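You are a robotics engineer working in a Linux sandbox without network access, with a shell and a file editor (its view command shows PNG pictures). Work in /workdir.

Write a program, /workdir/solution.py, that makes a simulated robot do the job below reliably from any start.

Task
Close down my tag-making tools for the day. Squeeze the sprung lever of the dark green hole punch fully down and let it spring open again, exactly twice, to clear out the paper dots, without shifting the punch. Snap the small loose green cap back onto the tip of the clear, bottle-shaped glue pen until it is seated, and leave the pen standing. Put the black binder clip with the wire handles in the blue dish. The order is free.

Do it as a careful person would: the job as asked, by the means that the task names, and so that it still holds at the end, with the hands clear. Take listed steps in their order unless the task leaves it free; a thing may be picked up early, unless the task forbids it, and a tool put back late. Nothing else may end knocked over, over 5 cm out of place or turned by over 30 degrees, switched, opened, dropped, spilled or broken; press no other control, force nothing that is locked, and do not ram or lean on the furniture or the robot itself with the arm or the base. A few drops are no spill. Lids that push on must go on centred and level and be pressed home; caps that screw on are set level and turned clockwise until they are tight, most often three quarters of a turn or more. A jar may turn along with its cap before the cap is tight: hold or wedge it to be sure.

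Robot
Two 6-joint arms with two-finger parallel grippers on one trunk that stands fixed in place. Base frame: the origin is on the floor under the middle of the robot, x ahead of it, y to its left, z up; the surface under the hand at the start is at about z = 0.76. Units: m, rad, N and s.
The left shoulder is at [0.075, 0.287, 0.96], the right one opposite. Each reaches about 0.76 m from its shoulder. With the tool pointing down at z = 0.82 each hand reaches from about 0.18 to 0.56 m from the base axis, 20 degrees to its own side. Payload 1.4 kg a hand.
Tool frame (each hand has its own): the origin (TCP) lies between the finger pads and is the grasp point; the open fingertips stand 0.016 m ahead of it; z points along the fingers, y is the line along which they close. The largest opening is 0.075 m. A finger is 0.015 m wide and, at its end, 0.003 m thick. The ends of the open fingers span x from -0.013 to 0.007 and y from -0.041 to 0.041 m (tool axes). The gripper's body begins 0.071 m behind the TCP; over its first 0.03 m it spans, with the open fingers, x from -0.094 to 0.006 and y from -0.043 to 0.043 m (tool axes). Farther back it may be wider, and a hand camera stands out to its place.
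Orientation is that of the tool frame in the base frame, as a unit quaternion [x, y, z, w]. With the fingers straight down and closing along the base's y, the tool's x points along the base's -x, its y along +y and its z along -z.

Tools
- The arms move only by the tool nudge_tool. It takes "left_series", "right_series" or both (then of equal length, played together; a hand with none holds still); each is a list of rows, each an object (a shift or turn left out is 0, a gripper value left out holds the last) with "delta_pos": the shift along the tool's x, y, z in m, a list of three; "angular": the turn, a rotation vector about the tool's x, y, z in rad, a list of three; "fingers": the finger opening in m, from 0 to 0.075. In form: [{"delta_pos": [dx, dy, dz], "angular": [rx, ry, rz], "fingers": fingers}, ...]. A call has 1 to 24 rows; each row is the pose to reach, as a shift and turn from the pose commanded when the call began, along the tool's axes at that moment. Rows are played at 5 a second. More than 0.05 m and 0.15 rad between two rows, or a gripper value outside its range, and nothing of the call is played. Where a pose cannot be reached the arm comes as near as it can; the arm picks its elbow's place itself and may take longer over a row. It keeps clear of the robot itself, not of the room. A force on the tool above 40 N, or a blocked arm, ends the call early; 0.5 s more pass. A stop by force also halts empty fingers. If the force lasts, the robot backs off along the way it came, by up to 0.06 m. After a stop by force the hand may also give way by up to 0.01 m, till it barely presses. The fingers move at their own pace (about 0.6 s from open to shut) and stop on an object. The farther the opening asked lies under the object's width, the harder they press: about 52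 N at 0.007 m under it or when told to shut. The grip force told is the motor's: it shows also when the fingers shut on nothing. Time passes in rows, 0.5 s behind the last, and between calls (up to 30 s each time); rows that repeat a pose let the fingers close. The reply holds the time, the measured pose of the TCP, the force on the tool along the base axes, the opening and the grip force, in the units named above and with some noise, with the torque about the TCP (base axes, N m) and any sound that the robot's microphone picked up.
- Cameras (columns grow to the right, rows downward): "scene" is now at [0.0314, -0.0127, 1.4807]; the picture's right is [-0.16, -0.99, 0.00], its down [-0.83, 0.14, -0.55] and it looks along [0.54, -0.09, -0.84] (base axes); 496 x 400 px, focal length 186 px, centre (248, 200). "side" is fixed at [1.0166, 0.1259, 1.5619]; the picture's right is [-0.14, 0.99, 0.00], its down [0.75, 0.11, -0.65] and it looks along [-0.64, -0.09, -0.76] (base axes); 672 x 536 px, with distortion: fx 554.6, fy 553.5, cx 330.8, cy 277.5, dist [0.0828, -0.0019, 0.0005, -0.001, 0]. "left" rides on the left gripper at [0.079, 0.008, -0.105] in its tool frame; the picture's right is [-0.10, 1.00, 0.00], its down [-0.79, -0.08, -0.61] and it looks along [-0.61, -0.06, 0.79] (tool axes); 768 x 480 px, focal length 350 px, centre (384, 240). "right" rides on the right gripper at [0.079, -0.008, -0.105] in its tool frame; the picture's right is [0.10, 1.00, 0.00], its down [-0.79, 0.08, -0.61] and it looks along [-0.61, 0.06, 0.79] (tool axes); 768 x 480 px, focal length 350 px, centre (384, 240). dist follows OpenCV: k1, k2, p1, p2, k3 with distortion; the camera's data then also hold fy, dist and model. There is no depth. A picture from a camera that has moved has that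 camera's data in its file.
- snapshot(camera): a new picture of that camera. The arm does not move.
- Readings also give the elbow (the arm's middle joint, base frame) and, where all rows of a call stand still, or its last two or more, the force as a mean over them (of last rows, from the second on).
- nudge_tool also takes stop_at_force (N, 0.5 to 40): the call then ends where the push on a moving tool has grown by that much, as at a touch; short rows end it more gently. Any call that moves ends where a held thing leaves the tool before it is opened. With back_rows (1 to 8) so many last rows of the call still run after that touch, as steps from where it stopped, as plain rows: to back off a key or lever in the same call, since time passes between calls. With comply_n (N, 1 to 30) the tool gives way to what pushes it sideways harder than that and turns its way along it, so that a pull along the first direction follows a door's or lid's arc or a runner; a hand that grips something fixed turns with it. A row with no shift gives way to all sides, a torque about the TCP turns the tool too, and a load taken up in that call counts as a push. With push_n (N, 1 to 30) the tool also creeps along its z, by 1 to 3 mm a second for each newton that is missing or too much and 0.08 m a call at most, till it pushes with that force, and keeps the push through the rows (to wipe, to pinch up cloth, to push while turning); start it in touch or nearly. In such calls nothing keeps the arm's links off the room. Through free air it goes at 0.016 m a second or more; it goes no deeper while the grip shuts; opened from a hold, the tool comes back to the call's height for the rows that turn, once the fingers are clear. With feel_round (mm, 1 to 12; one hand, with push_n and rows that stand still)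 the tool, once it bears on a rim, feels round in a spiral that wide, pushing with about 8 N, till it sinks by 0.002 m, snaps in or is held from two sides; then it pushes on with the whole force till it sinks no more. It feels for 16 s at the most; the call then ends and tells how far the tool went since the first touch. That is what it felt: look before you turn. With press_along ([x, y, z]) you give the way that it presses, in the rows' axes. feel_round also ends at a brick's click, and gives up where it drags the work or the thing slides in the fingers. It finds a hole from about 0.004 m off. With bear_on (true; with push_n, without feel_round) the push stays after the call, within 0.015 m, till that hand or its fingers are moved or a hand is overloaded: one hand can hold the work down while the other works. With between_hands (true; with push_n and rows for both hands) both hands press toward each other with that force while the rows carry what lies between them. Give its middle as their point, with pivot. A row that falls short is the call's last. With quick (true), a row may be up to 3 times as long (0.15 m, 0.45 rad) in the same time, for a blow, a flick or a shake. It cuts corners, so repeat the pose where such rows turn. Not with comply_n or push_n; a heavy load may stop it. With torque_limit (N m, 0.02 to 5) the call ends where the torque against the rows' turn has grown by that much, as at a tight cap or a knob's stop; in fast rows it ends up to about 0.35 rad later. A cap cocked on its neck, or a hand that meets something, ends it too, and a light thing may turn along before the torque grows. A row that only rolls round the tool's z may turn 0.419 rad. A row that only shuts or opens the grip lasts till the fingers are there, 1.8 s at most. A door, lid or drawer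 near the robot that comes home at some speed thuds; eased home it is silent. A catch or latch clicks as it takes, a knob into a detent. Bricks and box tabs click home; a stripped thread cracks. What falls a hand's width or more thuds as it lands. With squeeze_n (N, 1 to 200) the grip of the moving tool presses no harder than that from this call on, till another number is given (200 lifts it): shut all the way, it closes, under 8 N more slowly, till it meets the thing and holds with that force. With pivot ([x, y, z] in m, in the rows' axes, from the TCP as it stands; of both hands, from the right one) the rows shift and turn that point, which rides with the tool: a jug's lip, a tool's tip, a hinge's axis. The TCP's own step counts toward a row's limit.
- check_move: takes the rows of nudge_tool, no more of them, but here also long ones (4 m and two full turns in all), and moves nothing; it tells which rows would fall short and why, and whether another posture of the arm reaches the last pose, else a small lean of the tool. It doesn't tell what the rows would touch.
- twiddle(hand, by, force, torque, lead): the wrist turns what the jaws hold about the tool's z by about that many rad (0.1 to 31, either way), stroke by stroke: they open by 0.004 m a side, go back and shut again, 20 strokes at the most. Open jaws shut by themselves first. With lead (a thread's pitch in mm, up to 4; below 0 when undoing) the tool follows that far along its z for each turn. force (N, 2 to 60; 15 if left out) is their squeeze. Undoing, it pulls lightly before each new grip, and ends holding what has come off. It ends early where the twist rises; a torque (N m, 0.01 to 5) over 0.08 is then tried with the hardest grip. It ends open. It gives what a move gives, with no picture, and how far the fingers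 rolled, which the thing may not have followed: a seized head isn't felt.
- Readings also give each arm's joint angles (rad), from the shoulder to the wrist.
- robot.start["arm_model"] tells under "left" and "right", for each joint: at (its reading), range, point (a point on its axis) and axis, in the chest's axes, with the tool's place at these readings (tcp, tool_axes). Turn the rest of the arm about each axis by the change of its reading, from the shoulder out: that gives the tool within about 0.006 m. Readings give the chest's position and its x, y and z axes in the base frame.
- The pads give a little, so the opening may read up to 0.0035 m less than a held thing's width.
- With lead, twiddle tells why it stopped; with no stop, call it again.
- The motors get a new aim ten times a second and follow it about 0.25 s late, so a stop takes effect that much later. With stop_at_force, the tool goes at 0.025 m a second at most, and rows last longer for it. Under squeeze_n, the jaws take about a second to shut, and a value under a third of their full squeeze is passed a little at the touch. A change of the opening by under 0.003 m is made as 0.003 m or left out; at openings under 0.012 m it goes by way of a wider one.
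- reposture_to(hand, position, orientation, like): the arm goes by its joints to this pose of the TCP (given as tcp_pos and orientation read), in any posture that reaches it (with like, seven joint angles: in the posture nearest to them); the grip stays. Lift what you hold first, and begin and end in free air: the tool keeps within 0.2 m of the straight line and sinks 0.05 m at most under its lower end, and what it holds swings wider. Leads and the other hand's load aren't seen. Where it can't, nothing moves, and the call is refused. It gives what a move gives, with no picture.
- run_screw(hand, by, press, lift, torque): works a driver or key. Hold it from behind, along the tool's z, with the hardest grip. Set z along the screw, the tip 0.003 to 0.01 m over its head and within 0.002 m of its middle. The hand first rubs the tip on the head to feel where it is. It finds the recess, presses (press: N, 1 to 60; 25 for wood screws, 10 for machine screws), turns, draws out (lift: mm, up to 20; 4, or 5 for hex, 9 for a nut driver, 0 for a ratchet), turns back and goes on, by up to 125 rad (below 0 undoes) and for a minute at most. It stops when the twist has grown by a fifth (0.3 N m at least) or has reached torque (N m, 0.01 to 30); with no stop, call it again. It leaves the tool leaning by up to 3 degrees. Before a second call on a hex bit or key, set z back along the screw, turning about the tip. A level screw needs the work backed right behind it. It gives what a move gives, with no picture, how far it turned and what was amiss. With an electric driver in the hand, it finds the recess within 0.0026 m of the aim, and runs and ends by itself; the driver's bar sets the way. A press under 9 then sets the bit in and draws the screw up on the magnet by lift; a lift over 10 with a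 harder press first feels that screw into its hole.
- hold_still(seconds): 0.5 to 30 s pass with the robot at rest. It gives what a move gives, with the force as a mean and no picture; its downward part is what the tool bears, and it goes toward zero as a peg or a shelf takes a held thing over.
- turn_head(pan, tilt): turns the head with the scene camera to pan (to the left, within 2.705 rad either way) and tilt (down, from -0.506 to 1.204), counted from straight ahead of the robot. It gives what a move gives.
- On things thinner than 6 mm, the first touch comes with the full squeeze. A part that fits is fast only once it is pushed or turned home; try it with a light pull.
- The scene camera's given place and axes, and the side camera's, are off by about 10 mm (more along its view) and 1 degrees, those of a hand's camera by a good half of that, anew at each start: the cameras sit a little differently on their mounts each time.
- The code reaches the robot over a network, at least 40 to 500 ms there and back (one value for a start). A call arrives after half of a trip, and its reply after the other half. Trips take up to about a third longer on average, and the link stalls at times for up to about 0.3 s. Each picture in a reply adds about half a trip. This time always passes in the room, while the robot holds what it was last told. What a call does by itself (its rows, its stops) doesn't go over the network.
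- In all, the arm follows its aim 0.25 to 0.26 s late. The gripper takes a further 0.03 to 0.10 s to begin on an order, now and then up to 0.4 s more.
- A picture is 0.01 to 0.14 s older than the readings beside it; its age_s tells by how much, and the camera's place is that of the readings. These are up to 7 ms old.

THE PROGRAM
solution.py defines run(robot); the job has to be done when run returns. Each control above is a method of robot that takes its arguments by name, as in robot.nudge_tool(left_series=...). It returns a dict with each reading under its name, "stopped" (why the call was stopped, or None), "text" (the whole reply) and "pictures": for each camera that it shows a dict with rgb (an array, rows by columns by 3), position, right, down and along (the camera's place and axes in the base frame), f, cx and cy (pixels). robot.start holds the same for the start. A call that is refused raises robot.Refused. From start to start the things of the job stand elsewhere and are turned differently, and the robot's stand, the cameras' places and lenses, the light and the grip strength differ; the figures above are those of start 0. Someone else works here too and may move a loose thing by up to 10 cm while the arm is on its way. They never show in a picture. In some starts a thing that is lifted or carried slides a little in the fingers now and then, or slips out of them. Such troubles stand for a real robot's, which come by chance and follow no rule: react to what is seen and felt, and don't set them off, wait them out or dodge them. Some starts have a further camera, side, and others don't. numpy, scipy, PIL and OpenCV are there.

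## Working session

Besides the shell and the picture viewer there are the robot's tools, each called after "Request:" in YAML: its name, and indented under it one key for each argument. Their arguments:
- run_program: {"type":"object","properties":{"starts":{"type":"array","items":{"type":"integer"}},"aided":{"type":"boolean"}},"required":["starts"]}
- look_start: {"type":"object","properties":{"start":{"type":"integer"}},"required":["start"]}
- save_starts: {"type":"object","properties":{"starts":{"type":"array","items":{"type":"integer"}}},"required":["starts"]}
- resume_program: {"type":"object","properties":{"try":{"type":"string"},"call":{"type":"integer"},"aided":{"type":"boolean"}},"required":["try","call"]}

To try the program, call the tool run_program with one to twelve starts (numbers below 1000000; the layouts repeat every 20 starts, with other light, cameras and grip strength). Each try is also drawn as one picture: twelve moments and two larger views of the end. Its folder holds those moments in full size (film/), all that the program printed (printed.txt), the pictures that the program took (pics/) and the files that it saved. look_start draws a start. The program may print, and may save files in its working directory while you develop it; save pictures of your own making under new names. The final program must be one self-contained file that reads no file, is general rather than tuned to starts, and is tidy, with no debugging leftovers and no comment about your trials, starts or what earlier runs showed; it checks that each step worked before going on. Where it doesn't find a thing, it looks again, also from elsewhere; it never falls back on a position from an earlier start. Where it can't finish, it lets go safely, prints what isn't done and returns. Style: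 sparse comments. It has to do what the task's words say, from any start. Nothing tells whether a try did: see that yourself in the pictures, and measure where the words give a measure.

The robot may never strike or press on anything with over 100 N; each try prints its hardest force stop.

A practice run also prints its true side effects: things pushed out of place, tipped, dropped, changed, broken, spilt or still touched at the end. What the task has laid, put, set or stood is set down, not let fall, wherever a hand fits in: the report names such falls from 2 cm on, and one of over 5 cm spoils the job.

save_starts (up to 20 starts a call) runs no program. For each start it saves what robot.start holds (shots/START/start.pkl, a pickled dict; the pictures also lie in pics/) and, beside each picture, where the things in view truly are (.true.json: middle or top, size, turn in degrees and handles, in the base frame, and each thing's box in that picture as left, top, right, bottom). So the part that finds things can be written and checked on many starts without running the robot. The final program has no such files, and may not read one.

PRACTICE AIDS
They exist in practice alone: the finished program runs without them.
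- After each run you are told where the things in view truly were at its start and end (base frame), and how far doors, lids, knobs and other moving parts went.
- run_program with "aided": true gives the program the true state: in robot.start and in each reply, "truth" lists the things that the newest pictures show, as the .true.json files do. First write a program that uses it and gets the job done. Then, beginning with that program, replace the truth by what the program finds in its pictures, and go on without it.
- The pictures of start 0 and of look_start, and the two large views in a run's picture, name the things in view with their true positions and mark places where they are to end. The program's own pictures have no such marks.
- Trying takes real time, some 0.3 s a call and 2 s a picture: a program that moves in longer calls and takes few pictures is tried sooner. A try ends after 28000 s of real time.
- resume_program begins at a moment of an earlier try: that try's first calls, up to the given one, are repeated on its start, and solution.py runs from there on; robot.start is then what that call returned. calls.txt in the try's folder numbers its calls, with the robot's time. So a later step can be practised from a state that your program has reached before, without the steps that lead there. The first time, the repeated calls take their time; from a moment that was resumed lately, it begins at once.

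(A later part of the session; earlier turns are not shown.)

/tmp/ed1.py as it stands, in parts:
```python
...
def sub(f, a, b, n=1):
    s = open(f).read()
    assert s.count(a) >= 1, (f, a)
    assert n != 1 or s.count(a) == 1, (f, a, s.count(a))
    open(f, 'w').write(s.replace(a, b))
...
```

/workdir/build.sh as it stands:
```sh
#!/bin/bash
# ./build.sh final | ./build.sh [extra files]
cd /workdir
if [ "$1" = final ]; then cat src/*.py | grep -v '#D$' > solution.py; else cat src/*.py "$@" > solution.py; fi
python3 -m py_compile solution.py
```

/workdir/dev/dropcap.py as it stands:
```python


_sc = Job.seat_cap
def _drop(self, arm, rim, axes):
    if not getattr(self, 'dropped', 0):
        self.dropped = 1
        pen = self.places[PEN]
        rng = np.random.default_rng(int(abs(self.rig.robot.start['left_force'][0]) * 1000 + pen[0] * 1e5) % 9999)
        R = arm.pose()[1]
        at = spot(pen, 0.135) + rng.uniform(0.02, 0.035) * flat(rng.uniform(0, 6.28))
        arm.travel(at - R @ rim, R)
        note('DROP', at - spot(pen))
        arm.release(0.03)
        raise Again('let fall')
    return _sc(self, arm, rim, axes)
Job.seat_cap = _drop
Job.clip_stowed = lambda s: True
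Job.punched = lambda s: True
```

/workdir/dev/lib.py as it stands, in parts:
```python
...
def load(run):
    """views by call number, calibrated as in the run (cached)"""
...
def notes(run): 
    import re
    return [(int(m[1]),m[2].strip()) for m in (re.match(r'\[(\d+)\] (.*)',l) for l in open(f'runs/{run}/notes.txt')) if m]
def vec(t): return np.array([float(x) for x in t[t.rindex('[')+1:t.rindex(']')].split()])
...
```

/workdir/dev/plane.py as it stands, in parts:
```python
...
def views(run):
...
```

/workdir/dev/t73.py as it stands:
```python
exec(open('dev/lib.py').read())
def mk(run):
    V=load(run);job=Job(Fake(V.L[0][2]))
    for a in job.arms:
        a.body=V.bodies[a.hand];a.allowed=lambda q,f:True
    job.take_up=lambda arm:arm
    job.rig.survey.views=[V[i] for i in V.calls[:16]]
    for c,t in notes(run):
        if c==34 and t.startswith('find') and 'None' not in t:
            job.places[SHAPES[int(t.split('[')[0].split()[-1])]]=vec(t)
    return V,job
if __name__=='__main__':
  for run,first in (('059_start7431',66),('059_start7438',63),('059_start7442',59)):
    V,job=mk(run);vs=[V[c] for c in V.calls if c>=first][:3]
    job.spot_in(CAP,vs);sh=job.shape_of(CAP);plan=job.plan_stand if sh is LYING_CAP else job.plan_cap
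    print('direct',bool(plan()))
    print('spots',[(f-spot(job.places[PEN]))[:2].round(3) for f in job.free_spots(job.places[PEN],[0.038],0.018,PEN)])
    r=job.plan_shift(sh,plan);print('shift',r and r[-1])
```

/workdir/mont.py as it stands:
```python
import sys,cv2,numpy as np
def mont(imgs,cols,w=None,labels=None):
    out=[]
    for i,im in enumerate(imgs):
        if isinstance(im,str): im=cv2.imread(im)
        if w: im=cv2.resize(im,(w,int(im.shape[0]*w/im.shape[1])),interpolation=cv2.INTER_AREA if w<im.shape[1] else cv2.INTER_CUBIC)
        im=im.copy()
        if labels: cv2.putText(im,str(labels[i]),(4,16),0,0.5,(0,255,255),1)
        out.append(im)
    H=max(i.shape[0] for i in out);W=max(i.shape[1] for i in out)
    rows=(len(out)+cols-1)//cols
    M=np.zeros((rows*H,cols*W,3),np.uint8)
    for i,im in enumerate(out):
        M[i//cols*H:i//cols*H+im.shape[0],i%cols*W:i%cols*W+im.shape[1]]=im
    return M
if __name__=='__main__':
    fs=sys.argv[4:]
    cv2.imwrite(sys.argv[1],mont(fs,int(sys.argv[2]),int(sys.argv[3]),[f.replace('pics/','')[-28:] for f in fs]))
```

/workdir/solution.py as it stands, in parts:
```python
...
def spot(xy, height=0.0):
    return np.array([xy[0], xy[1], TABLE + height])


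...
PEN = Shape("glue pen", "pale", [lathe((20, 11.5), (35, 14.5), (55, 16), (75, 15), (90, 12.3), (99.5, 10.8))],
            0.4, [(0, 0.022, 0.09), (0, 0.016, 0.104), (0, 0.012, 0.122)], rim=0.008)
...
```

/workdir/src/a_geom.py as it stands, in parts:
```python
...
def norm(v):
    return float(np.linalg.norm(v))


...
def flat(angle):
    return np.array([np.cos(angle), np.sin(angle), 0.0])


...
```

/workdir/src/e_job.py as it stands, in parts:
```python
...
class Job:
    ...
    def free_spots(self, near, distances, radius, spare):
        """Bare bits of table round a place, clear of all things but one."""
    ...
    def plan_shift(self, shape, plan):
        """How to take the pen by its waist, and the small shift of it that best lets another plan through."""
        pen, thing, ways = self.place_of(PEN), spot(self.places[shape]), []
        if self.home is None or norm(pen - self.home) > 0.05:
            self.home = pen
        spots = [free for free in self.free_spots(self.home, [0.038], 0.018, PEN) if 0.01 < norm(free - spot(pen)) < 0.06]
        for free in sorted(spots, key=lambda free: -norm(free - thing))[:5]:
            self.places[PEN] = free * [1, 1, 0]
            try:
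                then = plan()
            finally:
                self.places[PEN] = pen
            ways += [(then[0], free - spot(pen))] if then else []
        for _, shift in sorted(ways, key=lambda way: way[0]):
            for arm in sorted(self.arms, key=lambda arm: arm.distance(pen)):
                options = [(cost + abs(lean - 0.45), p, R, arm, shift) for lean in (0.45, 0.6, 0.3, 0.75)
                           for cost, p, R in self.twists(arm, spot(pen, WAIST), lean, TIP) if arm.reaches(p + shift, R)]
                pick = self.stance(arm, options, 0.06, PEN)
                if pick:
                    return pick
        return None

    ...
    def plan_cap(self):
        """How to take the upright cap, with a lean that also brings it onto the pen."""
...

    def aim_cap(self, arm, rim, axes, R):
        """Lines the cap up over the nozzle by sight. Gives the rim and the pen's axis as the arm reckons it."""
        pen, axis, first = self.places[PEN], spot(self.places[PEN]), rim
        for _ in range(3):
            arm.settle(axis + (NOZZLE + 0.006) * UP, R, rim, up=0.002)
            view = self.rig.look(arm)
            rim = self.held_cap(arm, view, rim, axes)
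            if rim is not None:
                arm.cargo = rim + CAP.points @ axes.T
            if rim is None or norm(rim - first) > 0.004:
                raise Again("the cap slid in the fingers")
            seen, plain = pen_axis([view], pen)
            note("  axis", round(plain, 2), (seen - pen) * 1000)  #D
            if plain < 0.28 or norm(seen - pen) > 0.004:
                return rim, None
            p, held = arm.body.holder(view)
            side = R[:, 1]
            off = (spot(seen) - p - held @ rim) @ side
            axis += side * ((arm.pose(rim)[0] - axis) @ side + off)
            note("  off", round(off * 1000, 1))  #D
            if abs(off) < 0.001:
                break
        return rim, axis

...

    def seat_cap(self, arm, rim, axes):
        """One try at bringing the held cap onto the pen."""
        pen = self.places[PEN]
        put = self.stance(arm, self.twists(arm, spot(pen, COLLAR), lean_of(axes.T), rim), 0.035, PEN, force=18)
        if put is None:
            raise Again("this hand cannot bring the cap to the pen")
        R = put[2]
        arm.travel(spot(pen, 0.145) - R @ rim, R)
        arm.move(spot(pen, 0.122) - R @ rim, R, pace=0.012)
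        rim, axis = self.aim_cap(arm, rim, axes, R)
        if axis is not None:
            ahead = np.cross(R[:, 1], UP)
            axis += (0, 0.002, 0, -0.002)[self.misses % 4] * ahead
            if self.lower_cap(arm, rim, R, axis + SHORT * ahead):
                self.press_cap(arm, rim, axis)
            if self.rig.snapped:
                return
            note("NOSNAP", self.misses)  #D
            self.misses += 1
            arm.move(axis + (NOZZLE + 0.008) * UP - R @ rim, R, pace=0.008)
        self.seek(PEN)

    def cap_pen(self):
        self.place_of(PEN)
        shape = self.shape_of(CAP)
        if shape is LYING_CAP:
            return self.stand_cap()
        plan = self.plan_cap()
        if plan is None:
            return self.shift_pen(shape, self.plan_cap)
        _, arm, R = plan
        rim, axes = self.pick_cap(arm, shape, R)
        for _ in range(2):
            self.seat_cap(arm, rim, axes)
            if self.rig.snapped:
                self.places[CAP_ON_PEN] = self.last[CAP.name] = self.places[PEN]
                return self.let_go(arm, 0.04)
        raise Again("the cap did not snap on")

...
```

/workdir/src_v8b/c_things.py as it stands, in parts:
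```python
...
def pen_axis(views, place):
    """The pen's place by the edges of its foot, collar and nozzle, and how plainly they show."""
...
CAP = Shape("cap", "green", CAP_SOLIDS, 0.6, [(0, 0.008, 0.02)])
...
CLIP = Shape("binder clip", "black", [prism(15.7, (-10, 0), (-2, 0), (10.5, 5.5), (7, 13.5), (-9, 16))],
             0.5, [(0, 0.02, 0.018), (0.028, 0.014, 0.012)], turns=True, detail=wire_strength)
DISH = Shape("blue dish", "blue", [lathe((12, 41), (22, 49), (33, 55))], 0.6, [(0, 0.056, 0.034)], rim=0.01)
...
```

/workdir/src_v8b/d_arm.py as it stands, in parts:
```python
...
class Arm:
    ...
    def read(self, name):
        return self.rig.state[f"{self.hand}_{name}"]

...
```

View /workdir/v/a.png

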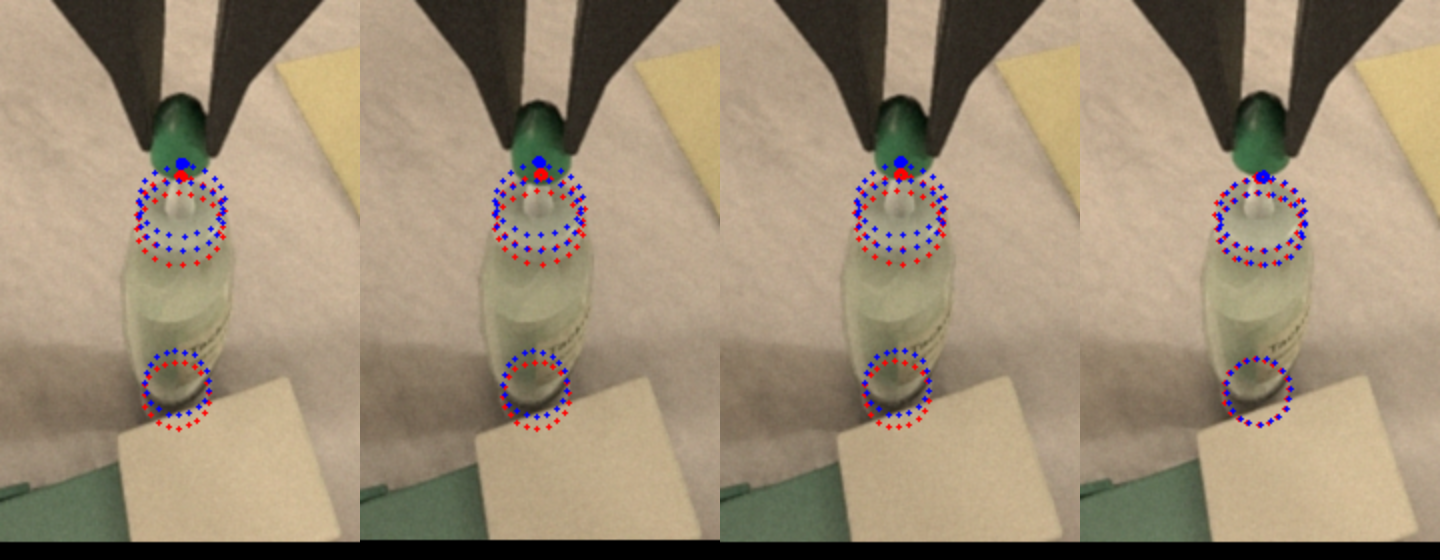

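```bash
cd /workdir; cat > dev/t75.py <<'E'
exec(open('dev/lib.py').read())
rng=np.random.default_rng(0);far=[];near=[];on=[]
for d in sorted(glob.glob('runs/0[56]*_start*/views.pkl'))[:9]:
    run=d.split('/')[1];N=notes(run)
    pens=[(c,vec(t)) for c,t in N if t.startswith('find glue') and 'None' not in t]
    ax=[c for c,t in N if t.startswith('axis')][:1]
    if not ax: continue
    V=load(run)
    for c in ax:
        pen=[p for k,p in pens if k<c][-1];on.append(pen_axis([V[c]],pen)[1])
        for _ in range(8):
            far.append(pen_axis([V[c]],pen+rng.uniform(.025,.06)*flat(rng.uniform(0,7)))[1])
            s,pl=pen_axis([V[c]],q:=pen+rng.uniform(.009,.025)*flat(rng.uniform(0,7)));near.append(pl*(norm(s-q)<0.005))
print(np.round(on,2),np.percentile(far,[50,90,100]),np.percentile(near,[50,90,100]))
E
python3 dev/t75.py; grep -h "  axis" runs/0[4-6]*/notes.txt | awk '{print $3}' | sort -n | awk '{a[NR]=$1} END {print NR, a[int(NR*.02)+1],a[int(NR*.1)],a[int(NR*.5)]}'
```

```text
[0.39 0.53 0.54 0.27] [0.071 0.145 0.173] [0.    0.089 0.169]
65 0.24 0.27 0.43
```

```bash
cd /workdir; cat > /tmp/e94.py <<'E'
exec(open('/tmp/ed1.py').read())
f='src/e_job.py'
sub(f,"    def aim_cap(self, arm, rim, axes, R):","    def aim_cap(self, arm, rim, axes, R, just_found):")
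sub(f,'''            if plain < 0.28 or norm(seen - pen) > 0.004:
''','''            if plain < (0.2 if just_found else 0.28) or norm(seen - pen) > (0.005 if just_found else 0.004):
''')
sub(f,"    def seat_cap(self, arm, rim, axes):","    def seat_cap(self, arm, rim, axes, just_found):")
sub(f,"self.aim_cap(arm, rim, axes, R)","self.aim_cap(arm, rim, axes, R, just_found)")
sub(f,'''        for _ in range(2):
            self.seat_cap(arm, rim, axes)
''','''        for just_found in (False, True):
            self.seat_cap(arm, rim, axes, just_found)
''')
sub(f,'''        spots = [free for free in self.free_spots(self.home, [0.038], 0.018, PEN) if 0.01 < norm(free - spot(pen)) < 0.06]
''','''        spots = [p for p in self.free_spots(self.home, [0.038], 0.018, PEN) if 0.01 < norm(p - spot(pen)) < 0.06]
''')
sub('dev/dropcap.py','axes)','axes, jf)',2)
E
python3 /tmp/e94.py; ./build.sh final; python3 dev/lint.py; awk 'length>120' solution.py; grep -n "note(\|#D" solution.py; grep -n "making room" -A62 solution.py
```

```text
undefined set()
1200:    # ------------------------------------------------------------ making room
1201-
1202-    def plan_shift(self, shape, plan):
1203-        """How to take the pen by its waist, and the small shift of it that best lets another plan through."""
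1204-        pen, thing, ways = self.place_of(PEN), spot(self.places[shape]), []
1205-        if self.home is None or norm(pen - self.home) > 0.05:
1206-            self.home = pen
1207-        spots = [p for p in self.free_spots(self.home, [0.038], 0.018, PEN) if 0.01 < norm(p - spot(pen)) < 0.06]
1208-        for free in sorted(spots, key=lambda free: -norm(free - thing))[:5]:
1209-            self.places[PEN] = free * [1, 1, 0]
1210-            try:
1211-                then = plan()
1212-            finally:
1213-                self.places[PEN] = pen
1214-            ways += [(then[0], free - spot(pen))] if then else []
1215-        for _, shift in sorted(ways, key=lambda way: way[0]):
1216-            for arm in sorted(self.arms, key=lambda arm: arm.distance(pen)):
1217-                options = [(cost + abs(lean - 0.45), p, R, arm, shift) for lean in (0.45, 0.6, 0.3, 0.75)
1218-                           for cost, p, R in self.twists(arm, spot(pen, WAIST), lean, TIP) if arm.reaches(p + shift, R)]
1219-                pick = self.stance(arm, options, 0.06, PEN)
1220-                if pick:
1221-                    return pick
1222-        return None
1223-
1224-    def shift_pen(self, shape, plan):
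1225-        """Sets the pen a little aside, out of the way of the hand that goes for this thing."""
1226-        pick = self.plan_shift(shape, plan)
1227-        if pick is None:
1228-            moved = self.has_moved(shape) or self.has_moved(PEN)
1229-            raise (Again if moved else Trouble)(f"no hand can get at the {shape.name}")
1230-        _, p, R, arm, shift = pick
1231-        self.come_over(arm, PEN, p + 0.09 * UP, R, 0.06)
1232-        for above in (0.08, 0.03):
1233-            arm.move(p + above * UP, R, pace=0.015)
1234-            self.expect(PEN, arm)
1235-        arm.move(p + 0.003 * UP, R, pace=0.01)
1236-        arm.settle(p, R, aside=0.001, up=0.002)
1237-        if not 0.025 < arm.grip(GENTLE) < 0.04:
1238-            self.miss(arm, PEN, 0.06)
1239-        pen, (p, R) = self.places[PEN], arm.pose()
1240-        self.lift(arm, PEN, (spot(pen) + lathe((0, 11), (55, 18)) - p) @ R, 0.01)
1241-        arm.move(p + shift + 0.008 * UP, R, pace=0.008)
1242-        arm.settle(p + shift + 0.003 * UP, R, aside=0.002, up=0.002, tries=3)
1243-        if not arm.settle(p + shift, R, aside=0.002, tries=4):
1244-            arm.glide([arm.q()])  # the pen has touched down early: ease off
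1245-        self.last[PEN.name] = pen + shift
1246-        if CAP_ON_PEN in self.places:
1247-            self.places[CAP_ON_PEN] = self.last[CAP.name] = pen + shift
1248-        self.let_go(arm, 0.06)
1249-        self.seek(PEN)
1250-
1251-    # ------------------------------------------------------------ the cap
1252-
1253-    def plan_cap(self):
1254-        """How to take the upright cap, with a lean that also brings it onto the pen."""
1255-        pen = spot(self.places[PEN], COLLAR + PINCH)
1256-        cap, spare = (spot(self.places[CAP], PINCH), CAP) if CAP in self.places else (pen, PEN)
1257-        best, limit = None, np.inf
1258-        for lean, arm in product((0.42, 0.32, 0.52, 0.2, 0.62, 0.72, 0.8), self.arms):
1259-            cost = 2.5 * abs(lean - 0.4) + 2 * max(arm.distance(cap), arm.distance(pen))
1260-            pick = self.stance(arm, self.twists(arm, cap, lean, TIP), 0.035, spare, limit - cost)
1261-            put = pick and self.stance(arm, self.twists(arm, pen, lean, TIP), 0.035, PEN, limit - cost - pick[0], 20)
1262-            if put:
```

```bash
cd /workdir; cat > dev/t76.py <<'E'
__name__='x'
exec(open('dev/t73.py').read())
V,job=mk('058_start7441');print({s.name:p for s,p in job.places.items()})
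off=job.places[CAP][:2]-(0.481,0.057)
job.places[DISH]=np.r_[np.array([0.458,0.120])+off,0]
for f in (job.plan_cap,job.plan_clip):
    r=f();print(f.__name__,r and r[0])
# how often a cap or clip close to the dish can be taken
_n=note;note=lambda *a:None
cap=job.places[CAP];rng=np.random.default_rng(0)
job.places.pop(CLIP)
for d in (0.064,0.068,0.075):
    res=[]
    for a in np.arange(12)*np.pi/6:
        job.places[DISH]=cap+d*flat(a);res.append(int(bool(job.plan_cap())))
    print(d,res)
E
python3 dev/t76.py
```

```text
Traceback (most recent call last):
  File "/workdir/dev/t76.py", line 3, in <module>
    V,job=mk('058_start7441');print({s.name:p for s,p in job.places.items()})
          ~~^^^^^^^^^^^^^^^^^
  File "<string>", line 3, in mk
  File "<string>", line 45, in load
_pickle.PicklingError: Can't pickle <class 'x.Body'>: import of module 'x' failed
```

```bash
cd /workdir; rm -f runs/058_start7441/views.pkl; sed -i "1d" dev/t76.py; sed -i "1s|.*|exec(open('dev/t73.py').read().split('if __name__')[0])|" dev/t76.py; python3 dev/t76.py
```

```text
{'cap': array([0.471, 0.055, 0.   ]), 'glue pen': array([ 0.468, -0.067,  0.   ]), 'hole punch': array([ 0.31 , -0.11 ,  5.477]), 'binder clip': array([0.486, 0.205, 3.781]), 'blue dish': array([0.536, 0.119, 0.   ])}
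plan cap (np.float64(3.787721946930686), 'right', array([-0.251,  0.61 , -0.752]))
plan_cap 3.787721946930686
plan_clip 0.8156508432293852
0.064 [0, 0, 0, 0, 0, 0, 0, 0, 0, 0, 0, 1]
0.068 [1, 1, 0, 0, 1, 0, 0, 0, 0, 1, 1, 1]
0.075 [1, 1, 1, 1, 1, 0, 0, 0, 1, 1, 1, 1]
```

```bash
cd /workdir; ./build.sh final; cp solution.py final_d.py; rm -rf src_v9; cp -r src src_v9; wc -l solution.py
```

```text
1668 solution.py
```

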